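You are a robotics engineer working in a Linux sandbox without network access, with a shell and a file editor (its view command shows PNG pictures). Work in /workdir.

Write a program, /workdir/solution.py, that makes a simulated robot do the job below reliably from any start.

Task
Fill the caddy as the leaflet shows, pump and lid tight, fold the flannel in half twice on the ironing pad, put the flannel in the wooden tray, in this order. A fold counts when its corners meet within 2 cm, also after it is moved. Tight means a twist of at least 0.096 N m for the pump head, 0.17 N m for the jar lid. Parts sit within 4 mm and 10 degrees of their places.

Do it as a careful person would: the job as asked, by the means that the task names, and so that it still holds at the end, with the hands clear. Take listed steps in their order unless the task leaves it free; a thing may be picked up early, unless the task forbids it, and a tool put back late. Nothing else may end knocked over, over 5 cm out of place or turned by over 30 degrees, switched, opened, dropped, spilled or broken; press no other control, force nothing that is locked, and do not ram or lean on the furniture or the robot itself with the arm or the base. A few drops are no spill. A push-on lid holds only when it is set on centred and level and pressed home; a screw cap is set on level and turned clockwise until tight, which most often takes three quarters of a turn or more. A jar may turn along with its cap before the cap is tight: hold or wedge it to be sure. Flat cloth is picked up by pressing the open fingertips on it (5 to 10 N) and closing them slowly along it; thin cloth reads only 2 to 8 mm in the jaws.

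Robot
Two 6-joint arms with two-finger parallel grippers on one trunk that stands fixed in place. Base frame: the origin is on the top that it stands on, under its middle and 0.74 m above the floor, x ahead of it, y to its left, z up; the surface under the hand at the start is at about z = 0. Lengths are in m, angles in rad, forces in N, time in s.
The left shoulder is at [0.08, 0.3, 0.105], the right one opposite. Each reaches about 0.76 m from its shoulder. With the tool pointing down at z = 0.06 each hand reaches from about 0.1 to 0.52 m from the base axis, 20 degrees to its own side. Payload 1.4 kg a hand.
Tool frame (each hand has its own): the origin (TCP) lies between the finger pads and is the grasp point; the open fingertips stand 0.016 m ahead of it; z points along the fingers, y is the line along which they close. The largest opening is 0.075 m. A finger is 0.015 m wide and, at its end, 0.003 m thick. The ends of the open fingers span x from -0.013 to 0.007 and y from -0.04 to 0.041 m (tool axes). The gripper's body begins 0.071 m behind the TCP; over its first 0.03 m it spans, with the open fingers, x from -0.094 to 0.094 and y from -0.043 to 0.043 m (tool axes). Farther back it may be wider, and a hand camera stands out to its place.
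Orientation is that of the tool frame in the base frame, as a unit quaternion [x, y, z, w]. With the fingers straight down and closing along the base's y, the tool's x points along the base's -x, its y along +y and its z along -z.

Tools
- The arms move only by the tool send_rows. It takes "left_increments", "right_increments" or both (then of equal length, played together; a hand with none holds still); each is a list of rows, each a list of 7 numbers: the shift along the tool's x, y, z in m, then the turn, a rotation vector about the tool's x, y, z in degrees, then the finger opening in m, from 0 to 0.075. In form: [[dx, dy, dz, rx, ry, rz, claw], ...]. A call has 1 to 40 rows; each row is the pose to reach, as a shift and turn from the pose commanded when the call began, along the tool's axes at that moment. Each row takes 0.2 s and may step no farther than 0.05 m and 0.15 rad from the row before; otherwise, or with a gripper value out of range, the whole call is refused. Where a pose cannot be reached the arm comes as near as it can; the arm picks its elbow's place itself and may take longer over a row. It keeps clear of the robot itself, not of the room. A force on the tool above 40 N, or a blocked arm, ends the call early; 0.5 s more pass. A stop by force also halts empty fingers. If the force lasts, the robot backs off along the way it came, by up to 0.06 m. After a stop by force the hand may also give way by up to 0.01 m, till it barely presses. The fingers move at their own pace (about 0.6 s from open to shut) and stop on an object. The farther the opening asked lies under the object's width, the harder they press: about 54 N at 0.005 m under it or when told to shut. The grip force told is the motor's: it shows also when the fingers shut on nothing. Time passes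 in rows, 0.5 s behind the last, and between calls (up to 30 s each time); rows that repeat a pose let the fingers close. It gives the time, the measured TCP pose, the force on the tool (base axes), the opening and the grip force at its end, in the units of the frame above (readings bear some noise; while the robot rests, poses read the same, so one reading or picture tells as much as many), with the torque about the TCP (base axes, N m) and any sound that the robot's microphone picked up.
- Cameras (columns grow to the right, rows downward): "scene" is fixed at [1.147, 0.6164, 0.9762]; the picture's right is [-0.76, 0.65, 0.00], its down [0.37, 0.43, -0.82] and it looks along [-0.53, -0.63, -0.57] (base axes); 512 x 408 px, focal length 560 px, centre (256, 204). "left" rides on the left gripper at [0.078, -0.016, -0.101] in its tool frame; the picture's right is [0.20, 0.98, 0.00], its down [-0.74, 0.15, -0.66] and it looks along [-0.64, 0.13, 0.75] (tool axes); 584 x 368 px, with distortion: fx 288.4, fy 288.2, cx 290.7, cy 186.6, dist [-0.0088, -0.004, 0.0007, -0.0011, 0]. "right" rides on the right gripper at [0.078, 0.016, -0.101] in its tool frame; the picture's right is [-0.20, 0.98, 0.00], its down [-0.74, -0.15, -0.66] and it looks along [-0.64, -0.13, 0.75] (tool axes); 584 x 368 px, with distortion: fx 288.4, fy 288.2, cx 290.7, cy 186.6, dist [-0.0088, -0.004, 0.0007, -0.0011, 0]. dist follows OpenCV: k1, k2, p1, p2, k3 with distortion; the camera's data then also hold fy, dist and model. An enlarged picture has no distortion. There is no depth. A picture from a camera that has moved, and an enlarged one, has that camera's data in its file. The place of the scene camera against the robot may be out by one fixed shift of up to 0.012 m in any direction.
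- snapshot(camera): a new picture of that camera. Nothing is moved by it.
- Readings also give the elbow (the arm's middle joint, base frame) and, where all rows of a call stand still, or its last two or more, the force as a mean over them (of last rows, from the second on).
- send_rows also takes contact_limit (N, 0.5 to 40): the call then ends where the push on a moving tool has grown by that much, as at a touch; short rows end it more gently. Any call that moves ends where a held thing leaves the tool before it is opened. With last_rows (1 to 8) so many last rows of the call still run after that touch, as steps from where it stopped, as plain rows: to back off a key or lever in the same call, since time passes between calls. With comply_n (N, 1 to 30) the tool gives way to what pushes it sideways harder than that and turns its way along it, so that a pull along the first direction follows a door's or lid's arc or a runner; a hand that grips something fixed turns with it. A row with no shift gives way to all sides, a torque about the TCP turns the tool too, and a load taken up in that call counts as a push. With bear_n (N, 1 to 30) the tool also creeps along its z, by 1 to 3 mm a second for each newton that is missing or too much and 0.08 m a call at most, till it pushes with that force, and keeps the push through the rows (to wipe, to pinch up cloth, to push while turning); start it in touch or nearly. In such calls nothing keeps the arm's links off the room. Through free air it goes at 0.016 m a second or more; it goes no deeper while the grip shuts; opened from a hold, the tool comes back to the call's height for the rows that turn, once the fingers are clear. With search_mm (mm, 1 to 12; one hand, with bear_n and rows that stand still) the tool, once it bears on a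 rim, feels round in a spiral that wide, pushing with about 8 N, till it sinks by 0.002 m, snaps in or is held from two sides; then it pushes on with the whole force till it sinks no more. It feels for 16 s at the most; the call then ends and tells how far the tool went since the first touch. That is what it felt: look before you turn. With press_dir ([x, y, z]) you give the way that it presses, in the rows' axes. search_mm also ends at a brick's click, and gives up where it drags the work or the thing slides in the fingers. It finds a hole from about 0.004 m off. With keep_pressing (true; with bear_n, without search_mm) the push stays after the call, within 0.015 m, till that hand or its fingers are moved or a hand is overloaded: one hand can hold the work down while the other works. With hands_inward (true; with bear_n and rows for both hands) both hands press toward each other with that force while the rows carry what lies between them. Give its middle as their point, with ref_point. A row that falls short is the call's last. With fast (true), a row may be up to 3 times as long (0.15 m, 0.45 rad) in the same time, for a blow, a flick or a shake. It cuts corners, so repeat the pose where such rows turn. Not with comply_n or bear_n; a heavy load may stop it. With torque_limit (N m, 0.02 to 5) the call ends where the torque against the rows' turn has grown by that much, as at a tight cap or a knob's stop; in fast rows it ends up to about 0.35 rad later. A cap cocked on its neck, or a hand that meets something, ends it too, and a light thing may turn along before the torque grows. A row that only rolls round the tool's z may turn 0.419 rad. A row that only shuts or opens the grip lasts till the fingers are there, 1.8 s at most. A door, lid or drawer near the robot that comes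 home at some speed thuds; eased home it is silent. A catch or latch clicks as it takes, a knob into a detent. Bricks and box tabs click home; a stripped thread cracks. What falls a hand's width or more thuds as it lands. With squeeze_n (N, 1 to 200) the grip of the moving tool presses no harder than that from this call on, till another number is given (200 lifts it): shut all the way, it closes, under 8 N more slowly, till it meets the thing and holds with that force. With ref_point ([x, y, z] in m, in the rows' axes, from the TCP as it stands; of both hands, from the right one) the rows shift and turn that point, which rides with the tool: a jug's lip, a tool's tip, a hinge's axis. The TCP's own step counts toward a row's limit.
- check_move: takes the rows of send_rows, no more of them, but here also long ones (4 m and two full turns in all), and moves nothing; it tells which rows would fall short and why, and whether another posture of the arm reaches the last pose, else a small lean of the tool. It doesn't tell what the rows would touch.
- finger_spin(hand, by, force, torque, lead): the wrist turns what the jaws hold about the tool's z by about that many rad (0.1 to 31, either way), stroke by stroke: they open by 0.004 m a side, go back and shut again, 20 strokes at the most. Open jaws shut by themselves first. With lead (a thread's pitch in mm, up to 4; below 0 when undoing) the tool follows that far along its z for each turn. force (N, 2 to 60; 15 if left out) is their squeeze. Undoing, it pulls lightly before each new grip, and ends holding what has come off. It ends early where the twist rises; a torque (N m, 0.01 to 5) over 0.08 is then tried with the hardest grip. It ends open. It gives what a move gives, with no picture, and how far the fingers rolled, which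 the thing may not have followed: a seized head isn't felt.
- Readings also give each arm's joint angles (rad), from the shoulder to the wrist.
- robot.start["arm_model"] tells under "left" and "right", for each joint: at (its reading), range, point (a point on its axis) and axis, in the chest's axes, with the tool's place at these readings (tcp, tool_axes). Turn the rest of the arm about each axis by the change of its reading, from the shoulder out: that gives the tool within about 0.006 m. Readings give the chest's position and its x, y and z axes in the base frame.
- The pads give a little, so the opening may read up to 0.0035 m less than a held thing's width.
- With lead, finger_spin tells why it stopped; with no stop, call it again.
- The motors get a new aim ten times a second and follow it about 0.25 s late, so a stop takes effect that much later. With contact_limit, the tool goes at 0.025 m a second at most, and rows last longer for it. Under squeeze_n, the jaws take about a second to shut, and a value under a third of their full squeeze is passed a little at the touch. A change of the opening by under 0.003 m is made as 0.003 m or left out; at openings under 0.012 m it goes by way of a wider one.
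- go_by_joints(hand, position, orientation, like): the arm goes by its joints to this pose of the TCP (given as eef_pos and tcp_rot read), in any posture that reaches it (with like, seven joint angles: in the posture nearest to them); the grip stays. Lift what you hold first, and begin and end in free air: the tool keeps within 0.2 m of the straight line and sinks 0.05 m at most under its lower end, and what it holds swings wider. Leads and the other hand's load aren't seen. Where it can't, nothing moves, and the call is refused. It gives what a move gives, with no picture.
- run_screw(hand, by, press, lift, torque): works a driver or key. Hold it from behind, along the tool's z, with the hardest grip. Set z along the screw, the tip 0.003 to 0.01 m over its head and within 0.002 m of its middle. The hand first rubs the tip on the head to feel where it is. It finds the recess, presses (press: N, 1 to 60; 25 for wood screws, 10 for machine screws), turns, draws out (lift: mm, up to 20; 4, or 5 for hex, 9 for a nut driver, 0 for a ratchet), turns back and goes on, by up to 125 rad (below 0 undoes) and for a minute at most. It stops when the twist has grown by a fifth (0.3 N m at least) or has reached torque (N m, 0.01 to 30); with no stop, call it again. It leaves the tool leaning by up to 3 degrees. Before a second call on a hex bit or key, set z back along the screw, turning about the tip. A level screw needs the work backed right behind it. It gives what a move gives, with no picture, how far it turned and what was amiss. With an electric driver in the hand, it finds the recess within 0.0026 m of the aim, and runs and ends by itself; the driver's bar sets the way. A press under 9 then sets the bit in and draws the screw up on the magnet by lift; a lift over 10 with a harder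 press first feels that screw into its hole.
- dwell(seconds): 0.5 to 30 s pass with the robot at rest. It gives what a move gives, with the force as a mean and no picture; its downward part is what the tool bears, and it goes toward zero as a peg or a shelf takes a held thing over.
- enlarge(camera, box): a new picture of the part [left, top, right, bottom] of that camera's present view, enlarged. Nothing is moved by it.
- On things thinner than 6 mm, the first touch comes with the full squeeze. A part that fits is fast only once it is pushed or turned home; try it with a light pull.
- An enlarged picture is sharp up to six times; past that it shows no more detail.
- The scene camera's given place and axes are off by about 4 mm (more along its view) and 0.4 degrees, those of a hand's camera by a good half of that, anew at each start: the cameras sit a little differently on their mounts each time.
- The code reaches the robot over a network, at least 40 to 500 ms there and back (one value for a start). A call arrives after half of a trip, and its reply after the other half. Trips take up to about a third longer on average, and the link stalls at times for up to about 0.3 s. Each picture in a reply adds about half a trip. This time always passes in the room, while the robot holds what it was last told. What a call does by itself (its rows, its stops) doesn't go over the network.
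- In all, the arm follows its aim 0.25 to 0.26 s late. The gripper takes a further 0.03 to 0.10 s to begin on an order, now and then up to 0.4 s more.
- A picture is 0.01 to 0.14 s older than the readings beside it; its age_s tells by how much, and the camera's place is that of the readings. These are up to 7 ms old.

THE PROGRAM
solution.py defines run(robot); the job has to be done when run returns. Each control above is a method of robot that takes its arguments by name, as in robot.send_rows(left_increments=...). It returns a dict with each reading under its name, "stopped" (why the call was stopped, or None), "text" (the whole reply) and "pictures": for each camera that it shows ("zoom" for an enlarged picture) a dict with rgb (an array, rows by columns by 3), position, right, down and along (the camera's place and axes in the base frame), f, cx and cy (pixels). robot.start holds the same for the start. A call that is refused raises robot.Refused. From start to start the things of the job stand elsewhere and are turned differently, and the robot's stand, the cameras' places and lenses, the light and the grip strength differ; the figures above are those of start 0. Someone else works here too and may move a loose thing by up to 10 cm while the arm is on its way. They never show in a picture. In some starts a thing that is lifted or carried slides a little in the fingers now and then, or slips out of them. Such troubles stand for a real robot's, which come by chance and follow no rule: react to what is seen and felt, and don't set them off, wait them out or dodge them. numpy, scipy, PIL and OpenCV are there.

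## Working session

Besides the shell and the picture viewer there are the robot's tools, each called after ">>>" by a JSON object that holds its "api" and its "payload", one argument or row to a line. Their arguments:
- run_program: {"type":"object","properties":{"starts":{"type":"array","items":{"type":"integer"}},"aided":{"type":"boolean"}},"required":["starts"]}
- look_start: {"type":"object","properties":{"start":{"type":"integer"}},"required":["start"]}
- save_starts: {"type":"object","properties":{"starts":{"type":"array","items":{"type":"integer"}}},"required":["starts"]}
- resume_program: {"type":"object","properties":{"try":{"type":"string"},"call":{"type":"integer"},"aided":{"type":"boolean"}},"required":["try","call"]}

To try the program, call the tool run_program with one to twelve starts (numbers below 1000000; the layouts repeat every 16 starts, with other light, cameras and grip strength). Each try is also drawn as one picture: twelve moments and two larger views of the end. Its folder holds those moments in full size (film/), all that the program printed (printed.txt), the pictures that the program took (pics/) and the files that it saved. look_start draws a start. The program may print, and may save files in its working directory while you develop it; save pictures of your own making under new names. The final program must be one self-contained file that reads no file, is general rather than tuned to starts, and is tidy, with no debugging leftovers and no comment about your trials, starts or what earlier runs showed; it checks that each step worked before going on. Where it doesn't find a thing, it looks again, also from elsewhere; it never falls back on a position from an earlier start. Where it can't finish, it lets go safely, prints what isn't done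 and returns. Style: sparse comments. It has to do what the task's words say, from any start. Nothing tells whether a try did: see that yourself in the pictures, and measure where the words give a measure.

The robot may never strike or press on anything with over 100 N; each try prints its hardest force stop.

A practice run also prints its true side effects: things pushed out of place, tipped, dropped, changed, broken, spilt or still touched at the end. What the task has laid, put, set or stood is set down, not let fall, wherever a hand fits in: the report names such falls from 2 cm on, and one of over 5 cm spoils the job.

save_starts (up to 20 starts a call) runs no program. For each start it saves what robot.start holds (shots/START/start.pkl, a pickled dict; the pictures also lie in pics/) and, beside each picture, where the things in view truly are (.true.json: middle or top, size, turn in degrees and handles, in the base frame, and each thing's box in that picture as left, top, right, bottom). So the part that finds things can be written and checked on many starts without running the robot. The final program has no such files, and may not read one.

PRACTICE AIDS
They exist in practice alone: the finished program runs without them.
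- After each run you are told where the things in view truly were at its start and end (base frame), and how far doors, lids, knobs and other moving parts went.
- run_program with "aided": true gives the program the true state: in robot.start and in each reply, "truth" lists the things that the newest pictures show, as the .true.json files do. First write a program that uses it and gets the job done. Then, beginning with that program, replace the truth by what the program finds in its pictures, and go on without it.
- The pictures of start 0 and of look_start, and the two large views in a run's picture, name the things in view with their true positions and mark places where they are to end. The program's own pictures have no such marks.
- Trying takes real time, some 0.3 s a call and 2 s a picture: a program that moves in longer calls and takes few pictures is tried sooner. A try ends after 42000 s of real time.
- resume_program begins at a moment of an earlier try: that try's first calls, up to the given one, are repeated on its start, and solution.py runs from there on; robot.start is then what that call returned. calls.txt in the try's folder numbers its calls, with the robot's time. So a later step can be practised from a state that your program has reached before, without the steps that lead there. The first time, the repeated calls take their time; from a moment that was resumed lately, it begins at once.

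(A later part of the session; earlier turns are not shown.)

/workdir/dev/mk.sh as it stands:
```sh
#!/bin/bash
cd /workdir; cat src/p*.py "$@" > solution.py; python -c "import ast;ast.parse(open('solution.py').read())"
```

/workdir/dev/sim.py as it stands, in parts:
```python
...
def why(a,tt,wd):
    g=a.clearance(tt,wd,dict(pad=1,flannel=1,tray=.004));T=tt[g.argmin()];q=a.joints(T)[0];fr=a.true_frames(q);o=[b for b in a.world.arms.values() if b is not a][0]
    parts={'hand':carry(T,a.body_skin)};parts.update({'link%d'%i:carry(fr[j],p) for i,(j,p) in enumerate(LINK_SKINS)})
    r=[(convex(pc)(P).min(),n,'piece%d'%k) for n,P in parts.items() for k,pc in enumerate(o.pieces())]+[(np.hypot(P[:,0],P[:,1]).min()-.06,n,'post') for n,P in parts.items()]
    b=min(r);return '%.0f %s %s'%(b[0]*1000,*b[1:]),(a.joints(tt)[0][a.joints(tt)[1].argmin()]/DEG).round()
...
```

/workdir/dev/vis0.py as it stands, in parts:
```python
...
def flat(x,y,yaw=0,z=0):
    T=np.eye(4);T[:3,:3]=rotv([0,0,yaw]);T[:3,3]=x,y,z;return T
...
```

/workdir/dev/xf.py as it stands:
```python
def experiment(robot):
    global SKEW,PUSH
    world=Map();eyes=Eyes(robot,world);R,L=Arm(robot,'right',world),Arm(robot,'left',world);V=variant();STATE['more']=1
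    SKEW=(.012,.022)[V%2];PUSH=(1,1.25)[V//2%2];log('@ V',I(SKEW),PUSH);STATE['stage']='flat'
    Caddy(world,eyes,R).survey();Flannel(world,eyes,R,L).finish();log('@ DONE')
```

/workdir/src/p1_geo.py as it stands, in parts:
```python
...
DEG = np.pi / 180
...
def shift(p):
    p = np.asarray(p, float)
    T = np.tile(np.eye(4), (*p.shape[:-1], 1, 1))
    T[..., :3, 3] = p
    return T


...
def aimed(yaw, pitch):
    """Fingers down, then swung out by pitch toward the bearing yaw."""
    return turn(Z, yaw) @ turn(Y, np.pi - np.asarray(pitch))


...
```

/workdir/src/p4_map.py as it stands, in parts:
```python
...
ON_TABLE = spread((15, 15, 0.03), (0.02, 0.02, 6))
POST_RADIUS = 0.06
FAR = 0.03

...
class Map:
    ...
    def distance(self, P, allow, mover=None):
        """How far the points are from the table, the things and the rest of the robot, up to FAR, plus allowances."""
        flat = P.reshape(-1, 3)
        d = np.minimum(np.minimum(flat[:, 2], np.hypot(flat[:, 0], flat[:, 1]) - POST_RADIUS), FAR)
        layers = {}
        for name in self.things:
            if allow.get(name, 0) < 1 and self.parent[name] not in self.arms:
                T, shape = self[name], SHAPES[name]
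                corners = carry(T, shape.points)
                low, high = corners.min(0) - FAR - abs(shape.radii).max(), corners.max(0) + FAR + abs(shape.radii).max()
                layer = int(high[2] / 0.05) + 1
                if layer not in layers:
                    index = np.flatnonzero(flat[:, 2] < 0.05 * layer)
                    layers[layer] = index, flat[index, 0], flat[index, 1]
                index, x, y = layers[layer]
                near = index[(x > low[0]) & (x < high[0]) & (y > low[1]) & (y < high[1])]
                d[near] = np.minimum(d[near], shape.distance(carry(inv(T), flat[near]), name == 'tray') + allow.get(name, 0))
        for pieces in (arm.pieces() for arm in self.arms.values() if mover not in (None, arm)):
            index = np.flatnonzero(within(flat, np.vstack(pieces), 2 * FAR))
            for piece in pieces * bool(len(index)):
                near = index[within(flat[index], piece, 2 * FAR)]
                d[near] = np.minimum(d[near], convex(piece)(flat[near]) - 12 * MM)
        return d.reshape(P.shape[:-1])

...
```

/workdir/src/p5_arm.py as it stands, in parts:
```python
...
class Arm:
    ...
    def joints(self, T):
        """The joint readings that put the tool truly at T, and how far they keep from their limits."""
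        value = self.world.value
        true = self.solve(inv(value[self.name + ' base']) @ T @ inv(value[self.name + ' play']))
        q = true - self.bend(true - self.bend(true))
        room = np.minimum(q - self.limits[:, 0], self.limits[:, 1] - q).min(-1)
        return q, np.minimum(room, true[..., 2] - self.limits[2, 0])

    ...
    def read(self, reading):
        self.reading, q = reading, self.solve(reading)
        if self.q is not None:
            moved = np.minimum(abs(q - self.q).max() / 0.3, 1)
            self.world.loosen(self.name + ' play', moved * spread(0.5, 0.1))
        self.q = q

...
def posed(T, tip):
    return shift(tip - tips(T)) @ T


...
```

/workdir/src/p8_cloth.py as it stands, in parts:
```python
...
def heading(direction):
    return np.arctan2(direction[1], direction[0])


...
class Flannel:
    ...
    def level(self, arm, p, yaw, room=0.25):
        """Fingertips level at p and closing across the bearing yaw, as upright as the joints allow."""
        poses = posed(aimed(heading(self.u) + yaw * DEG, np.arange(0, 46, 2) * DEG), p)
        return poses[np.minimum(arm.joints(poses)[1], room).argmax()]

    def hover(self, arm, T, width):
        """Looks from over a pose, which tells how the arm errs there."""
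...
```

```bash
cd /workdir; cat src/p6_eyes.py src/p7_job.py; cat dev/devutil.py dev/shim.py
```

```text
# ---------------------------------------------------------------- looking

Part = namedtuple('Part', 'base seat depth grip widths squeeze')
PARTS = {  # in the leaflet's order; mm: its seat on the base, how deep it sinks in, fingertips over its foot, widths
    'bottle': Part('caddy', (0, WELLS[0], 6), 12, 40, [50], 40),
    'pump': Part('bottle', (0, 0, 87), 58, 4, [30.6], 35),
    'jar': Part('caddy', (0, WELLS[1], 6), 12, 16, [50], 40),
    'lid': Part('jar', (0, 0, 32), 10, 3.5, [52], 40),
    'holder': Part('caddy', (0, WELLS[2], 6), 12, 15.5, [50], 35),
    'dish': Part('caddy', (0, 101.7, 6), 7, 8.5, [55], 35),
    'rest': Part('dish', (0, 0, 10.5), 5.5, 7.5, [45], 25),
    'tealight': Part('holder', (0, 0, 26), 7, 8, [38], 12),
    'soap': Part('rest', (0, 0, 16), 0, 4, [42, 65], 15),
    'shade': Part('holder', (0, 0, 27), 14, 26, [51], 20)}
LOOSE = ['bottle', 'lid', 'dish', 'rest', 'holder', 'tealight', 'jar', 'soap', 'block', 'shade']
NOZZLE = np.flatnonzero(np.isclose(abs(SHAPES['pump'].radii), 3.2 * MM))
SURE = 0.55


def seat_of(name):
    """The part's place in its base's frame."""
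    return shift(np.array(PARTS[name].seat) * MM) @ turn(Z, 90 * DEG * (name == 'dish'))


class Eyes:
    """Takes pictures and keeps the map up to date with them."""

    def __init__(self, robot, world):
        self.robot, self.world, self.leaflet_seen = robot, world, False
        self.whole = View(robot.start['pictures']['scene'], 'scene')
        world.set('scene', self.whole.T, spread(8, 0.4))

    def zoom(self, points):
        self.whole.T = self.world['scene']
        uv = self.whole.project(np.array(points))
        half = max((np.ptp(uv, axis=0) / self.whole.size).max(), 1 / 6) * self.whole.size / 2
        half = np.minimum(half, self.whole.size / 2)
        middle = np.clip((uv.min(0) + uv.max(0)) / 2, half, self.whole.size - half)
        reply = self.robot.enlarge(camera='scene', box=np.r_[middle - half, middle + half].tolist())
        return View(reply['pictures']['zoom'], 'scene')

    def around(self, T, reach, height=0.06):
        return self.zoom(place_of(T) + [[x, y, z] for x in (-reach, reach) for y in (-reach, reach) for z in (0, height)])

    def scene(self):
        return View(self.robot.snapshot(camera='scene')['pictures']['scene'], 'scene')

    def bench(self):
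        """The caddy and the parts in front of it."""
        middle = place_of(self.world['caddy']) * [1, 1, 0]
        points = [place_of(self.world[name]) for name in LOOSE if name in self.world.things]
        if len(points) < len(LOOSE):
            points += [middle + (0.29, y, 0) for y in (-0.15, 0.15)]
        points += [middle + (0, y, 0) for y in (-0.1, 0.1)]
        return self.zoom([p + corner for p in points for corner in ((0.05, 0.05, 0), (0.05, -0.05, 0), (-0.05, 0.05, 0.06),
                                                                    (-0.05, -0.05, 0.06))])

    def hand(self, arm):
        picture = self.robot.snapshot(camera=arm.name)['pictures'][arm.name]
        arm.read(lens_pose(picture) @ inv(arm.mount))
        return View(picture, arm.lens)

    @staticmethod
    def agreement(views, names):
        """The share of the visible edge points of these things that lie on edges, and how much of them is visible."""
        matches = [view.match[name] for view in views for name in names if name in view.match]
        count = sum(map(len, matches))
        return sum(m.sum() for m in matches) / max(count, 1), count / sum(len(SHAPES[name].points) for name in names)

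    def fit(self, views):
        """Fits the map to the views; where a hand's camera isn't where it was expected, finds it first."""
        world, state = self.world, self.world.state()
        world.fit(views)
        for arm in world.arms.values():
            for view in views:
                fixed = [name for name in world.things if name not in (arm.held, 'leaflet')]
                if view.camera == arm.lens and self.agreement([view], fixed)[0] < 0.55:
                    first, merit = world.state(), self.agreement([view], fixed)[0]
                    world.restore(state)
                    world.loosen(arm.name + ' play', spread(2, 0.7))
                    world.fit(views, world.align(view))
                    if self.agreement([view], fixed)[0] < merit + 0.05:
                        world.restore(state)
                        world.fit(views)

    def look(self, views):
        """Updates the map; returns the things that are no longer where they were."""
        world = self.world
        for name in world.things:
            world.loosen(name, spread(0.7, 1) if world.parent[name] in world.arms else spread((0.1, 0.1, 0), (0, 0, 0.05)))
        state = world.state()
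        self.fit(views)
        moved = {}
        for name in world.things:
            share, seen = self.agreement(views, [name])
            if name != 'leaflet' and seen > 0.12 and share < 0.42:
                here = world.search(name, views, world[name][None], np.zeros(6))[1]
                T, merit = self.relocate(name, views)
                if merit > max(here + 0.12 * len(views), 0.4 * len(views)):
                    moved[name] = T
        if moved:
            world.restore(state)
            for name, T in moved.items():
                parent = world.parent[name]
                world.put(name, T, spread(2, 3) if parent else spread((3, 3, 0.03), (0.02, 0.02, 4)), parent)
            self.fit(views)
        return [name for name in moved if world.parent[name] is None]

    def relocate(self, name, views):
        world = self.world
        if world.parent[name] is None:
            return world.search_table(name, views, world[name], 0.12, 0.5 if name == 'flannel' else np.pi)
        scatter = np.r_[[3 * MM] * 3, [7 * DEG] * 2, 7 * DEG * (SHAPES[name].period > 0)]
        return world.search(name, views, world[name] @ small(RANDOM.normal(size=(900, 6)) * scatter), scatter / 2)

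    def find(self, name, views, about, reach, swing=np.pi, sure=SURE):
        T, merit = self.world.search_table(name, views, about, reach, swing)
        if merit > sure:
            self.world.set(name, T, ON_TABLE)
        return merit > sure

    def find_caddy(self):
        world = self.world
        for reach in (0.25, 0.25, 0.4, 0.4, 0.6, 0.6):
            T = world.search_table('caddy', [self.whole], shift([0.25, -0.55, 0]), reach)[0]
            close = self.around(T, 0.16, 0.02)
            guesses = T @ turn(Z, np.pi * (np.arange(200) % 2)) @ small(RANDOM.normal(size=(200, 6)) * [3, 3, 0, 0, 0, 10] * MM)
            T, merit = world.search('caddy', [close], guesses, (4 * MM, 4 * MM, 0, 0, 0, 0.02))
            if merit > 0.4:
                world.set('caddy', T, ON_TABLE)
                world.fit([self.whole, close])
                return
            self.whole = self.scene()
        raise Trouble('the caddy is not in sight')

    def find_furniture(self, view):
        world, anywhere = self.world, shift([0.25, -0.1, 0])
        if 'flannel' not in world.things:
            self.find('flannel', [view], anywhere, 0.5, 0.5)
        if 'pad' not in world.things and 'flannel' in world.things:
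            self.find('pad', [view], world['flannel'], 0.04, 0.2, 0.3)
        if 'tray' not in world.things:
            self.find('tray', [view], anywhere, 0.5)
        if not self.leaflet_seen:
            behind = world['caddy'] @ shift(-0.17 * X)
            self.leaflet_seen = self.find('leaflet', [view], behind @ shift(-0.03 * X), 0.16, 0.4)
            if not self.leaflet_seen:
                world.set('leaflet', behind, ON_TABLE)

    def find_parts(self, views):
        world = self.world
        for name in LOOSE:
            if name not in world.things:
                self.find(name, views, shift(0.1 * X) @ world['caddy'], 0.35, sure=SURE * len(views) ** 0.5)
        if 'block' in world.things and 'pump' not in world.things:
            ahead = wrap(yaw_of(world['block']), np.pi / 2) - yaw_of(world['block'])
            world.set('pump', shift(54 * MM * Z) @ turn(Z, ahead), spread(0.7, (0.3, 0.3, 3)), 'block')

    def forget_doubtful(self, views):
        for name in LOOSE:
            if name in self.world.things and any(share < 0.42 and seen > 0.2 for share, seen in (
                    self.agreement([view], [name]) for view in views)):
                self.world.forget(name)

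    def find_nozzle(self, views):
        world = self.world
        T, merit = world.search('pump', views, world['pump'] @ turn(Z, np.arange(0, 2 * np.pi, 0.02)), (0, 0, 0, 0, 0, 0.1), NOZZLE)
        parent = world.parent['pump']
        world.put('pump', T, spread(0.7, (0.5, 0.5, 5)), parent)
        return merit
# ---------------------------------------------------------------- the caddy

PITCHES = np.arange(0, 61, 7.5) * DEG
APPROACH = 45 * MM
GOOD_GAP = 8 * MM
CAPS = {'pump': 0.096, 'lid': 0.17}
Grip = namedtuple('Grip', 'merit tool way pitch side width')


def grip_on(height, yaw, pitch):
    """The tool, in a part's frame, with the fingertips at a height over its foot."""
    return shift(np.multiply.outer(height + 5 * np.cos(pitch) + 6 * np.sin(pitch), MM * Z)) @ aimed(yaw, pitch) @ shift(-TIP)


class Caddy:
    """Takes the parts to their places with one hand."""

    def __init__(self, world, eyes, arm):
        self.world, self.eyes, self.arm = world, eyes, arm

    def look(self, focus=None):
        close = self.eyes.bench() if focus is None else self.eyes.around(focus, 0.06)
        return self.eyes.look([self.eyes.hand(self.arm), close])

    def vantages(self):
        middle = place_of(self.world['caddy']) * [1, 1, 0]
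        for x, y, z, yaw in ((0.08, 0.33, 0.18, -55), (0.06, 0.1, 0.19, -30), (0.15, 0.18, 0.19, -70), (0.05, 0, 0.18, -15)):
            poses = shift(middle + (x, y, z)) @ aimed(yaw * DEG, PITCHES)
            able = self.arm.clearance(poses, OPEN) > MARGIN
            if able.any():
                yield poses[able.argmax()]

    def survey(self):
        world, eyes, arm = self.world, self.eyes, self.arm
        eyes.find_caddy()
        views = [eyes.bench(), View(arm.reply['pictures'][arm.name], arm.lens)]
        world.fit(views, world.align(views[1]))
        eyes.find_furniture(eyes.whole)
        eyes.find_parts(views[:1])
        world.fit(views + [eyes.whole])
        for pose in self.vantages():
            arm.go(pose)
            views = [eyes.bench(), eyes.hand(arm)]
            eyes.look(views)
            eyes.forget_doubtful(views)
            whole = eyes.scene()
            eyes.find_furniture(whole)
            eyes.find_parts(views)
            eyes.find_parts(views[:1])
            eyes.look(views + [whole])
            if all(name in world.things for name in SHAPES):
                return
        raise Trouble('not found: ' + ', '.join(name for name in SHAPES if name not in world.things))

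    def best_grip(self, name, poses, pitch, side, spare, lift):
        """Over a part's poses and the turns that make no difference, the grip that has most room."""
        part, period = PARTS[name], SHAPES[name].period % (2 * np.pi)
        yaws = np.arange(0, 2 * np.pi - 0.01, period or 7.5 * DEG) + (1 - side) * np.pi / 2
        tools = (poses.reshape(-1, 1, 4, 4) @ grip_on(part.grip, yaws, pitch)).reshape(-1, 4, 4)
        if name == 'pump' and self.world.parent[name] == 'block':
            tools = tools[nozzle_is_free(inv(poses) @ tools)]
        return self.best_of(name, tools, pitch, side, min(part.widths[side] * MM + 2 * spare, OPEN), lift)

    def best_of(self, name, tools, pitch, side, width, lift):
        allow = {name: 1, PARTS[name].base: 4 * MM}
        room = self.arm.joints(raised(tools[:, None], np.array([0, lift])))[1].min(1)
        able = np.flatnonzero(room > 0.05)
        if not len(able):
            return Grip(-1, None, None, pitch, side, width)
        near = self.arm.clearance(raised(tools[able], 4 * MM), width, allow)
        order = np.argsort(-np.minimum(near, GOOD_GAP) - 0.1 * near - 6 * MM * np.minimum(room[able], 0.4))[:6]
        near, tools, room = near[order], tools[able[order]], room[able[order]]
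        ways = unit(Z - np.array([0, 0.7, 9])[:, None] * tools[:, None, :3, 2])
        steps = shift(ways[:, :, None] * APPROACH * np.array([[0.4], [0.7], [1]]))
        gaps = np.minimum(self.arm.clearance(steps @ tools[:, None, None], width, allow).min(-1), near[:, None])
        merit = np.minimum(gaps, GOOD_GAP) + 0.1 * gaps + (6 * np.minimum(room, 0.4)[:, None] - 3 * pitch - [0, 0.2, 0.4]) * MM
        i, j = np.unravel_index(merit.argmax(), merit.shape)
        return Grip(merit[i, j], tools[i], ways[i, j], pitch, side, width)

    def taking(self, name, poses, pitch, side):
        return self.best_grip(name, poses, pitch, side, 6 * MM, (55 if name == 'pump' else 15) * MM)

    def leaving(self, name, poses, pitch, side):
        return self.best_grip(name, poses, pitch, side, 3.5 * MM, (PARTS[name].depth + 10) * MM)

    def seat(self, name):
        T = self.world[PARTS[name].base] @ seat_of(name)
        return upright(T)

    def plan(self, name):
        """The grip to take a part with, and the spot to set it down on first if no grip gets it home."""
        kinds = [(pitch, side) for side in range(len(PARTS[name].widths)) for pitch in PITCHES]
        takes = [self.taking(name, upright(self.world[name]), *kind) for kind in kinds]
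        leaves = [self.leaving(name, self.seat(name), *kind) for kind in kinds]
        take, leave = max(zip(takes, leaves), key=lambda pair: sum(np.sort([grip.merit for grip in pair]) * (1, 0.2)))
        direct = min(take.merit, leave.merit)
        if direct < 4 * MM:
            for skew in (0, 10 * DEG, 18 * DEG):
                if skew and SHAPES[name].period == np.pi:
                    turned = upright(self.world[name]) @ turn(Z, np.array([-skew, skew]))
                    takes += [self.best_grip(name, turned, *kind, 9 * MM, 15 * MM) for kind in kinds]
                first = max(takes, key=lambda grip: grip.merit)
                if first.merit > 6 * MM:
                    break
            merit, spot = self.spot(name, first, [grip for grip in leaves if grip.merit > max(direct + MM, 0)])
            if min(merit, first.merit) > max(direct + MM, 0):
                return first, spot
        if direct < 0:
            raise Trouble('there is no room to handle the ' + name)
        return take, None

    def spot(self, name, first, seconds):
        """A free spot among the parts where one grip can be changed for another."""
        spots = shift(RANDOM.uniform((0.08, -0.17, 0), (0.26, 0.17, 0), (2500, 3))) @ upright(self.world['caddy'])
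        spots = spots @ turn(Z, RANDOM.uniform(0, np.pi, len(spots)))
        footprint = SHAPES[name].skin[::4] * [1, 1, 0] + 15 * MM * Z
        spots = spots[self.world.distance(carry(spots, footprint), {name: 1}).min(1) > 9 * MM]
        best = -1, None
        for second in seconds:
            yaws = np.pi * np.arange(2) + (1 - second.side) * np.pi / 2
            tools = raised(spots[:, None] @ grip_on(PARTS[name].grip, yaws, second.pitch), APPROACH)
            for T in spots[self.arm.joints(tools)[1].max(1) > 0.05][:30]:
                merit = second.merit + 3 * MM
                for grip in (second, first):
                    merit = min(merit, self.taking(name, T, grip.pitch, grip.side).merit) if merit > best[0] else merit
                best = (merit, T) if merit > best[0] else best
        return best

    def grasp(self, name, grip):
        """Closes the fingers on the part, unless it turns out to stand elsewhere."""
        world, arm, part = self.world, self.arm, PARTS[name]
        tool = inv(upright(world[name])) @ grip.tool
        arm.claw = grip.width
        arm.go(shift(APPROACH * grip.way) @ grip.tool)
        if self.look():
            return False
        arm.glide(shift(14 * MM * grip.way) @ upright(world[name]) @ tool)
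        if self.look(world[name]):
            arm.glide(shift(APPROACH * grip.way) @ arm.pose)
            return False
        goal = upright(world[name]) @ tool
        arm.glide(raised(goal, -1.5 * MM), 5 * MM)
        arm.settle(goal, within=MM, tries=3)
        arm.jaws(0, part.squeeze)
        if not part.widths[grip.side] * MM - 5 * MM < arm.width < grip.width - 7 * MM:
            arm.jaws(grip.width)
            arm.glide(shift(APPROACH * grip.way) @ arm.pose)
            self.look()
            return False
        held = inv(arm.pose) @ world[name]
        skew = wrap(np.arctan2(held[1, 1], held[1, 0]), np.pi / 2) * (SHAPES[name].period == np.pi)
        held = held @ turn(Z, 0.7 * skew)
        held[1, 3] -= carry(held, part.grip * MM * Z[None])[0, 1]
        world.set(name, held, spread(1, (1, 1, 1 + abs(skew) / DEG / 2)), arm.name)
        arm.held = name
        return True

    def pick(self, name, grip):
        if not self.grasp(name, grip):
            return False
        if not self.arm.glide(raised(self.arm.pose, (58 if name == 'pump' else 20) * MM), 15 * MM):
            raise Trouble('the %s did not come up' % name)
        return True

    def bring(self, name, target, grip, depth):
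        """Carries the part over its target and lowers it until it rests; returns how high that is over the target."""
        world, arm = self.world, self.arm
        spin = yaw_of(inv(target()) @ grip.tool @ world.value[name])
        spin -= wrap(spin, np.pi) * (SHAPES[name].period == np.pi)

        def goal(height):
            return raised(target() @ turn(Z, spin), height) @ inv(world.value[name])

        def foot():
            return carry(world.value[name], SHAPES[name].points[:, 2].min() * Z[None])[0]

        arm.go(goal(depth + 16 * MM))
        if self.look():
            arm.go(goal(depth + 16 * MM))
            self.look()
        for _ in range(3):
            arm.glide(goal(depth + 4 * MM), 6 * MM)
            for _ in range(3):
                self.look(target())
                miss = norm(carry(goal(0), foot()[None])[0, :2] - carry(arm.pose, foot()[None])[0, :2])
                arm.settle(goal(depth + 3 * MM), foot())
                if miss < 1.2 * MM:
                    break
            arm.glide(goal(-1.5 * MM), 3 * MM, contact_limit=9)
            height = (inv(target()) @ world[name])[2, 3]
            if height < max(depth - 3 * MM, 3 * MM):
                break
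        return height

    def release(self, name, grip, base):
        world, arm = self.world, self.arm
        arm.jaws(grip.width)
        T, arm.held = upright(world[name]), None
        T[2, 3] = max(self.seat(name)[2, 3], T[2, 3] * (name in CAPS)) if base else 0
        world.put(name, T, spread((1.5, 1.5, 1.5), (2, 2, 2)) if base else spread((2, 2, 0.03), (0.02, 0.02, 3)), base)
        arm.glide(shift(APPROACH * grip.way) @ arm.pose, 15 * MM)
        self.look(T)

    def sweep(self, name, pitches, gripped=False):
        """The grip on a seated cap from which the hand can turn it farthest, and how far."""
        T, yaws = shift(place_of(self.seat(name))), np.arange(-180, 180, 5) * DEG
        width, best = (70 if name == 'pump' else 62) * MM, (0, None)
        for pitch in pitches:
            tools = T @ grip_on(PARTS[name].grip, yaws, pitch)
            gap = self.arm.clearance(tools, width, {name: 1, PARTS[name].base: 4 * MM})
            clear = (gap > 5 * MM) & (self.arm.joints(raised(tools, 4 * MM))[1] > 0.06)
            free = nozzle_is_free(inv(self.world[name]) @ tools) if name == 'pump' and not gripped else clear
            lift = (PARTS[name].depth + 10) * MM if gripped else 0
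            for i in sorted(np.flatnonzero(clear & free), key=lambda i: -np.argmin(clear[i::-1])):
                angle = 5 * DEG * (np.argmin(clear[i::-1]) - 1)
                grip = self.best_of(name, tools[i:i + 1], pitch, 0, width, lift) if angle > best[0] else None
                if grip and grip.merit > 4 * MM:
                    best = angle, grip
        return best

    def install(self, name):
        part = PARTS[name]
        for _ in range(8):
            take, spot = self.plan(name)
            if not self.pick(name, take):
                continue
            target = (lambda: self.seat(name)) if spot is None else (lambda: spot)
            leave = self.leaving(name, target(), take.pitch, take.side)
            self.bring(name, target, leave, part.depth * MM * (spot is None))
            self.release(name, leave, part.base if spot is None else None)
            if spot is None:
                return
        raise Trouble('the %s is not in its place' % name)


def nozzle_is_free(tools):
    """Whether fingers that hold the pump's collar, at these poses in its frame, keep off its nozzle."""
    P = carry(inv(tools), np.linspace(12, 28, 5)[:, None] * MM * X + 35.5 * MM * Z) / MM
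    P[..., 1] = abs(P[..., 1]) - 15.3
    return np.min([convex(piece)(P) for piece in FINGER], axis=(0, 2)) > 6


import pickle,time,glob
np.set_printoptions(precision=4,suppress=True,linewidth=200)
NAMES={'dispenser bottle':'bottle','hand cream jar':'jar','tealight holder':'holder','red tealight':'tealight','amber glass shade':'shade','soap dish':'dish','slatted soap rest':'rest','honey soap':'soap','jar lid':'lid','bamboo caddy':'caddy','pump block':'block','ironing pad':'pad','wooden tray':'tray','caddy leaflet':'leaflet'}
def truth_poses(things):
    P={}
    for t in things:
        n=NAMES.get(t['name'])
        if n:
            c=t.get('centre',t.get('top'));P[n]=shift([c[0],c[1],0])@turn(Z,np.radians(t['yaw']-(90 if n in('caddy','leaflet') else 0)))
        if n=='block': P['pump']=shift([c[0],c[1],0.054])@turn(Z,np.radians(t['yaw']-90))
    return P
def draw(w,view,sc=1.5,mask=True):
    im=cv2.resize(view.rgb[:,:,::-1],None,fx=sc,fy=sc,interpolation=cv2.INTER_CUBIC)
    im=(255*(im/255.)**0.8).astype(np.uint8)
    if mask:
        cs=cv2.findContours(view.mask.astype(np.uint8),cv2.RETR_LIST,cv2.CHAIN_APPROX_NONE)[0]
        cv2.drawContours(im,[((c+0.5)*sc).astype(np.int32) for c in cs],-1,(255,255,0),1)
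    if not hasattr(view,'seen'): view.seen=w.in_sight(view)
    for name,shape,index,T,J in w.models(view):
        uv=view.project(carry(T,shape.outline(place_of(inv(T)@view.T),index)))
        m=getattr(view,'match',{}).get(name);m=np.ones(len(uv)) if m is None or len(m)!=len(uv) else m
        for u,k in zip(uv,m): cv2.circle(im,tuple((((u+0.5)*sc-0.5)*8).round().astype(int)),7,(0,255,0) if k>0.5 else (255,0,255),-1,cv2.LINE_AA,3)
    return im
def sheet(ims,cols):
    h=max(i.shape[0] for i in ims);w=max(i.shape[1] for i in ims);rows=-(-len(ims)//cols)
    S=np.zeros((rows*h,cols*w,3),np.uint8)
    for k,i in enumerate(ims): S[k//cols*h:k//cols*h+i.shape[0],k%cols*w:k%cols*w+i.shape[1]]=i
    return S
class Fake:
    def __init__(s,start): s.start=start

def state_of(eyes):
    w=eyes.world
    return dict(world={k:v for k,v in vars(w).items() if k!='arms'},eyes={k:v for k,v in vars(eyes).items() if k not in('robot','world','whole')},
        arms={n:{k:({a:b for a,b in v.items() if a!='pictures'} if k=='reply' else v) for k,v in vars(a).items() if k not in('robot','world','body_skin')} for n,a in w.arms.items()})
def rebuild(d,robot=None,whole=None):
    w=Map();vars(w).update(d['world'])
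    e=Eyes.__new__(Eyes);vars(e).update(d['eyes'],robot=robot,world=w,whole=whole and View(whole,'scene'))
    for n,v in d['arms'].items():
        a=Arm.__new__(Arm);vars(a).update(v,robot=robot,world=w,body_skin=np.vstack([skin(p,14) for p in hand_pieces(1 if n=='right' else -1)]));w.arms[n]=a
    return w,e,w.arms['right'],w.arms['left']
def load_look(folder,k):
    d=pickle.load(open('%s/look%03d.pkl'%(folder,k),'rb'));w,e,R,L=rebuild(d['state'])
    vs=[]
    for c,p in d['views']:
        fs=sorted(glob.glob(folder+'/pics/%03d_%s.png'%(p.get('call',0),'zoom' if 'zoom' in p.get('file','') else c.split()[0])))
        p['rgb']=cv2.imread(fs[0])[:,:,::-1];vs.append(View(p,c))
    return w,e,R,L,vs,d['truth']

# ======== dev shim
import os, sys, time, pickle, traceback
LOG=open('log.txt','w');STATE=dict(calls=0,truth={},t=0,pic=0)
def log(*a):
    print('[%d %.0f]'%(STATE['calls'],STATE['t']),*a,file=LOG,flush=True)
class Spy:
    def __init__(s,robot): s.r=robot;s.start=robot.start;s.Refused=robot.Refused;s.note(robot.start)
    def note(s,r):
        if r.get('truth'):
            for t in r['truth']: STATE['truth'][t['name']]=t
        STATE['t']=r.get('time',STATE['t'])
    def __getattr__(s,n):
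        f=getattr(s.r,n)
        def g(**k):
            r=f(**k);STATE['calls']+=1;s.note(r)
            for c,p in (r.get('pictures') or {}).items(): p['file']=os.path.abspath('pics/%03d_%s.png'%(STATE['calls'],c));p['call']=STATE['calls']
            if n not in('snapshot','enlarge'):
                hs=[h for h in('left','right') if h+'_increments' in k] or [k.get('hand','right')]
                rows=k.get(hs[0]+'_increments',[])
                extra=[l for l in r['text'].split('\n') if not l.startswith(('left_','right_','time','chest','right joints allow','left joints allow'))]
                log('  ',n,len(rows),{a:(np.round(b,2).tolist() if isinstance(b,list) else b) for a,b in k.items() if 'incr' not in a},
                    *['%s p%s F%s M%s w%.1f g%.0f'%(h[0],(np.array(r[h+'_eef_pos'])*1000).round(1),np.array(r[h+'_wrist_force']),np.array(r[h+'_torque']),r[h+'_gripper_width']*1000,r[h+'_gripper_force']) for h in hs],r['stopped'] or '',' | '.join(extra)[:400])
            return r
        return g
def errors(w):
    out=[]
    for t in STATE['truth'].values():
        n=NAMES.get(t['name'],'pump' if t['name']=='pump head' else None)
        if n in w.things and n not in('leaflet','pad','tray'):
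            h={'pump':0}.get(n,t['size'][2]/2);c=carry(w[n],h*Z[None])[0];e=(c-t['centre'])*1000
            if n=='pump': e[2]=(w[n][2,3]+0.040-t['foot_top_z'][1])*1000;e[:2]=0
            if norm(e)>2.5: out.append('%s%s'%(n,e.round(0).astype(int)))
    return ' '.join(out)
_vinit=View.__init__
def vinit(s,p,c): _vinit(s,p,c);s.picture=p
View.__init__=vinit
def ckpt(eyes,tag=''):
    pickle.dump(dict(state_of(eyes),whole=eyes.whole.picture,S=STATE),open('ckpt%d.pkl'%STATE['calls'],'wb'));log('CKPT',STATE['calls'],tag)
def resume(robot,path):
    d=pickle.load(open(path,'rb'));STATE.update(d['S'])
    return rebuild(d,robot,d['whole'])
def tr(*names):
    return ' '.join('%s%s y%.0f t%.0f'%(n.split()[-1],(np.array(t['centre'])*1000).round().astype(int),t['yaw'],t['tilt']) for n,t in STATE['truth'].items() if any(k in n for k in names))
_look=Eyes.look
def look(self,views):
    pickle.dump(dict(state=state_of(self),truth=STATE['truth'],views=[(v.camera,{k:x for k,x in v.picture.items() if k!='rgb'}) for v in views]),open('look%03d.pkl'%(STATE['pic']+1),'wb'))
    t0=time.process_time();m=_look(self,views);w=self.world
    held=[a.held for a in w.arms.values() if a.held]
    STATE['pic']+=1
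    log('look#%d'%STATE['pic'],'cpu %.1f'%(time.process_time()-t0),'MOVED %s'%list(m) if m else '',' || '.join(' '.join('%s%.0f'%(n[:3],10*a.mean()) for n,a in v.match.items()) for v in views),'ERR',errors(w))
    cv2.imwrite('look%03d.jpg'%STATE['pic'],sheet([draw(w,v,1.3) for v in views[:2]],2),[cv2.IMWRITE_JPEG_QUALITY,85])
    return m
Eyes.look=look
def traced(cls,*names):
    for n in names:
        def mk(n,f):
            def g(self,*a,**k):
                t0=time.process_time();log('>',n,*[x for x in a if isinstance(x,(str,float,int))]);r=f(self,*a,**k)
                show=lambda x:('Grip(m%.1f pitch%.0f yaw%.0f side%d way%s)'%(x.merit*1000,x.pitch/DEG,np.degrees(np.arctan2(-x.tool[0,1],x.tool[1,1])),x.side,x.way.round(1)) if isinstance(x,Grip) else ' '.join(map(show,x)) if isinstance(x,tuple) else str(place_of(x)) if isinstance(x,np.ndarray) and x.shape==(4,4) else str(x))
                log('<',n,show(r),'cpu %.1f'%(time.process_time()-t0))
                if n in('survey','install','bring'): ckpt(self.eyes,n)
                return r
            return g
        if hasattr(cls,n): setattr(cls,n,mk(n,getattr(cls,n)))
traced(Caddy,'survey','plan','grasp','sweep','bring','release','install')

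_run=run
def run(robot):
    try: globals().get('experiment',_run)(Spy(robot))
    except Exception:
        log(traceback.format_exc());print(traceback.format_exc()[-600:])
```

View /workdir/start0/pics/000_scene.png

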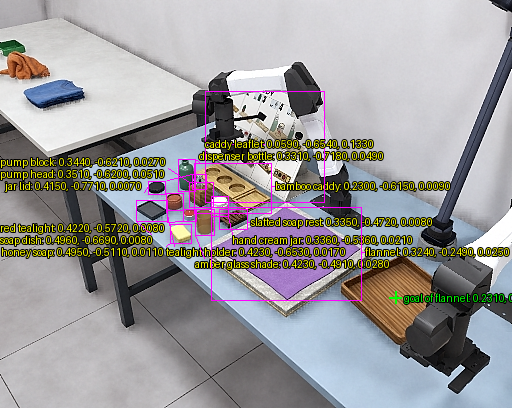

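```bash
cd /workdir; python - <<'E'
import re
p='src/p4_map.py';s=open(p).read()
s=s.replace("POST_RADIUS = 0.06\n","")
s=s.replace("        d = np.minimum(np.minimum(flat[:, 2], np.hypot(flat[:, 0], flat[:, 1]) - POST_RADIUS), FAR)\n",
"        post = np.hypot(flat[:, 0], flat[:, 1]) - np.interp(flat[:, 2], (0.03, 0.08), (0.055, 0.025))\n        d = np.minimum(np.minimum(flat[:, 2], post), FAR)\n")
open(p,'w').write(s)
p='src/p8_cloth.py';s=open(p).read()
s=s.replace('''        poses = posed(aimed(heading(self.u) + yaw * DEG, np.arange(0, 46, 2) * DEG), p)
        return poses[np.minimum(arm.joints(poses)[1], room).argmax()]
''','''        poses = posed(aimed(heading(self.u) + yaw * DEG, np.arange(0, 46, 2) * DEG), p)
        rooms = [arm.joints(poses @ shift(side * Y))[1] for side in (-0.03, 0, 0.03)]
        return poses[np.minimum(np.min(rooms, 0), room).argmax()]
''')
open(p,'w').write(s)
E
sed -i 's/np.hypot(P\[:,0\],P\[:,1\]).min()-.06/np.hypot(P[:,0],P[:,1]).min()-.025/' dev/sim.py
dev/mk.sh; timeout 550 python dev/sim.py 1,2,9,12,4 2>&1 | cut -c1-170
```

```text
1
    left f1 room 0.21 gap -13 [ 0.2356 -0.2137  0.0971] ('7 link3 piece11', array([ -2., -10.,  97.,  89.,  -1.,   1.]))
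    left f1 room 0.24 gap -12 [ 0.4065 -0.1594  0.0788] ('8 link3 piece11', array([-54.,  57.,  21.,  71.,  -8., -15.]))
    left f1 room 0.20 gap -35 [ 0.2313 -0.2238  0.0575] ('-15 link3 piece11', array([-62.,  53.,  19.,  72., -14.,   7.]))
    left f1 room 0.79 gap -20 [ 0.2313 -0.2238  0.0575] ('-0 link3 piece11', array([-83.,  46.,  52.,  51., -27.,  50.]))
    left f1 room 0.67 gap -30 [ 0.2138 -0.2093  0.1248] ('-10 link3 piece11', array([-85.,  41.,  46.,  63., -28.,  48.]))
    left clear room 0.20 gap -12 [0.2506 0.2999 0.1364] ('8 link3 piece11', array([ -0., -11.,  98.,  90.,   0.,   0.]))
   sim 127 s, cpu 1
2
   sim 126 s, cpu 1
9
    left f1 room 0.22 gap -13 [ 0.238  -0.2178  0.0972] ('7 link3 piece11', array([ -2., -10.,  97.,  89.,  -1.,   1.]))
    left f1 room 0.33 gap -12 [ 0.4234 -0.1651  0.0783] ('8 link3 piece11', array([-53.,  55.,  26.,  64.,  -7., -13.]))
    left f1 room 0.22 gap -34 [ 0.2335 -0.2279  0.0576] ('-14 link3 piece11', array([-67.,  52.,  20.,  72., -17.,  18.]))
    left f1 room 0.78 gap -18 [ 0.2335 -0.2279  0.0576] ('2 link3 piece11', array([-83.,  47.,  52.,  50., -26.,  51.]))
    left f1 room 0.68 gap -27 [ 0.2163 -0.213   0.1249] ('-7 link3 piece11', array([-84.,  41.,  46.,  63., -27.,  50.]))
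    left clear room 0.20 gap -9 [0.2507 0.3001 0.1364] ('11 link3 piece11', array([ -0., -11.,  98.,  90.,  -0.,  -0.]))
   sim 128 s, cpu 1
12
    left f1 room 0.22 gap -0 [ 0.2435 -0.2151  0.097 ] ('20 link3 piece11', array([ -2., -10.,  97.,  89.,  -1.,   1.]))
    left f1 room 0.37 gap 1 [ 0.4275 -0.1721  0.0781] ('21 link3 piece11', array([-53.,  54.,  28.,  60.,  -6., -10.]))
    left f1 room 0.31 gap -23 [ 0.2384 -0.2249  0.0574] ('-3 link3 piece11', array([-62.,  51.,  25.,  64., -12.,  11.]))
    left f1 room 0.87 gap -6 [ 0.2384 -0.2249  0.0574] ('14 link3 piece11', array([-82.,  44.,  56.,  47., -24.,  55.]))
    left f1 room 0.76 gap -16 [ 0.222  -0.209   0.1246] ('4 link3 piece11', array([-83.,  38.,  51.,  58., -25.,  53.]))
    left clear room 0.20 gap 2 [0.2508 0.3    0.1364] ('22 link2 piece11', array([  0., -11.,  98.,  90.,   0.,  -0.]))
   sim 127 s, cpu 1
4
   sim 127 s, cpu 1
```

```bash
cd /workdir; dev/mk.sh dev/devutil.py dev/shim.py dev/xe.py dev/xf.py
```

```text
(no output)
```

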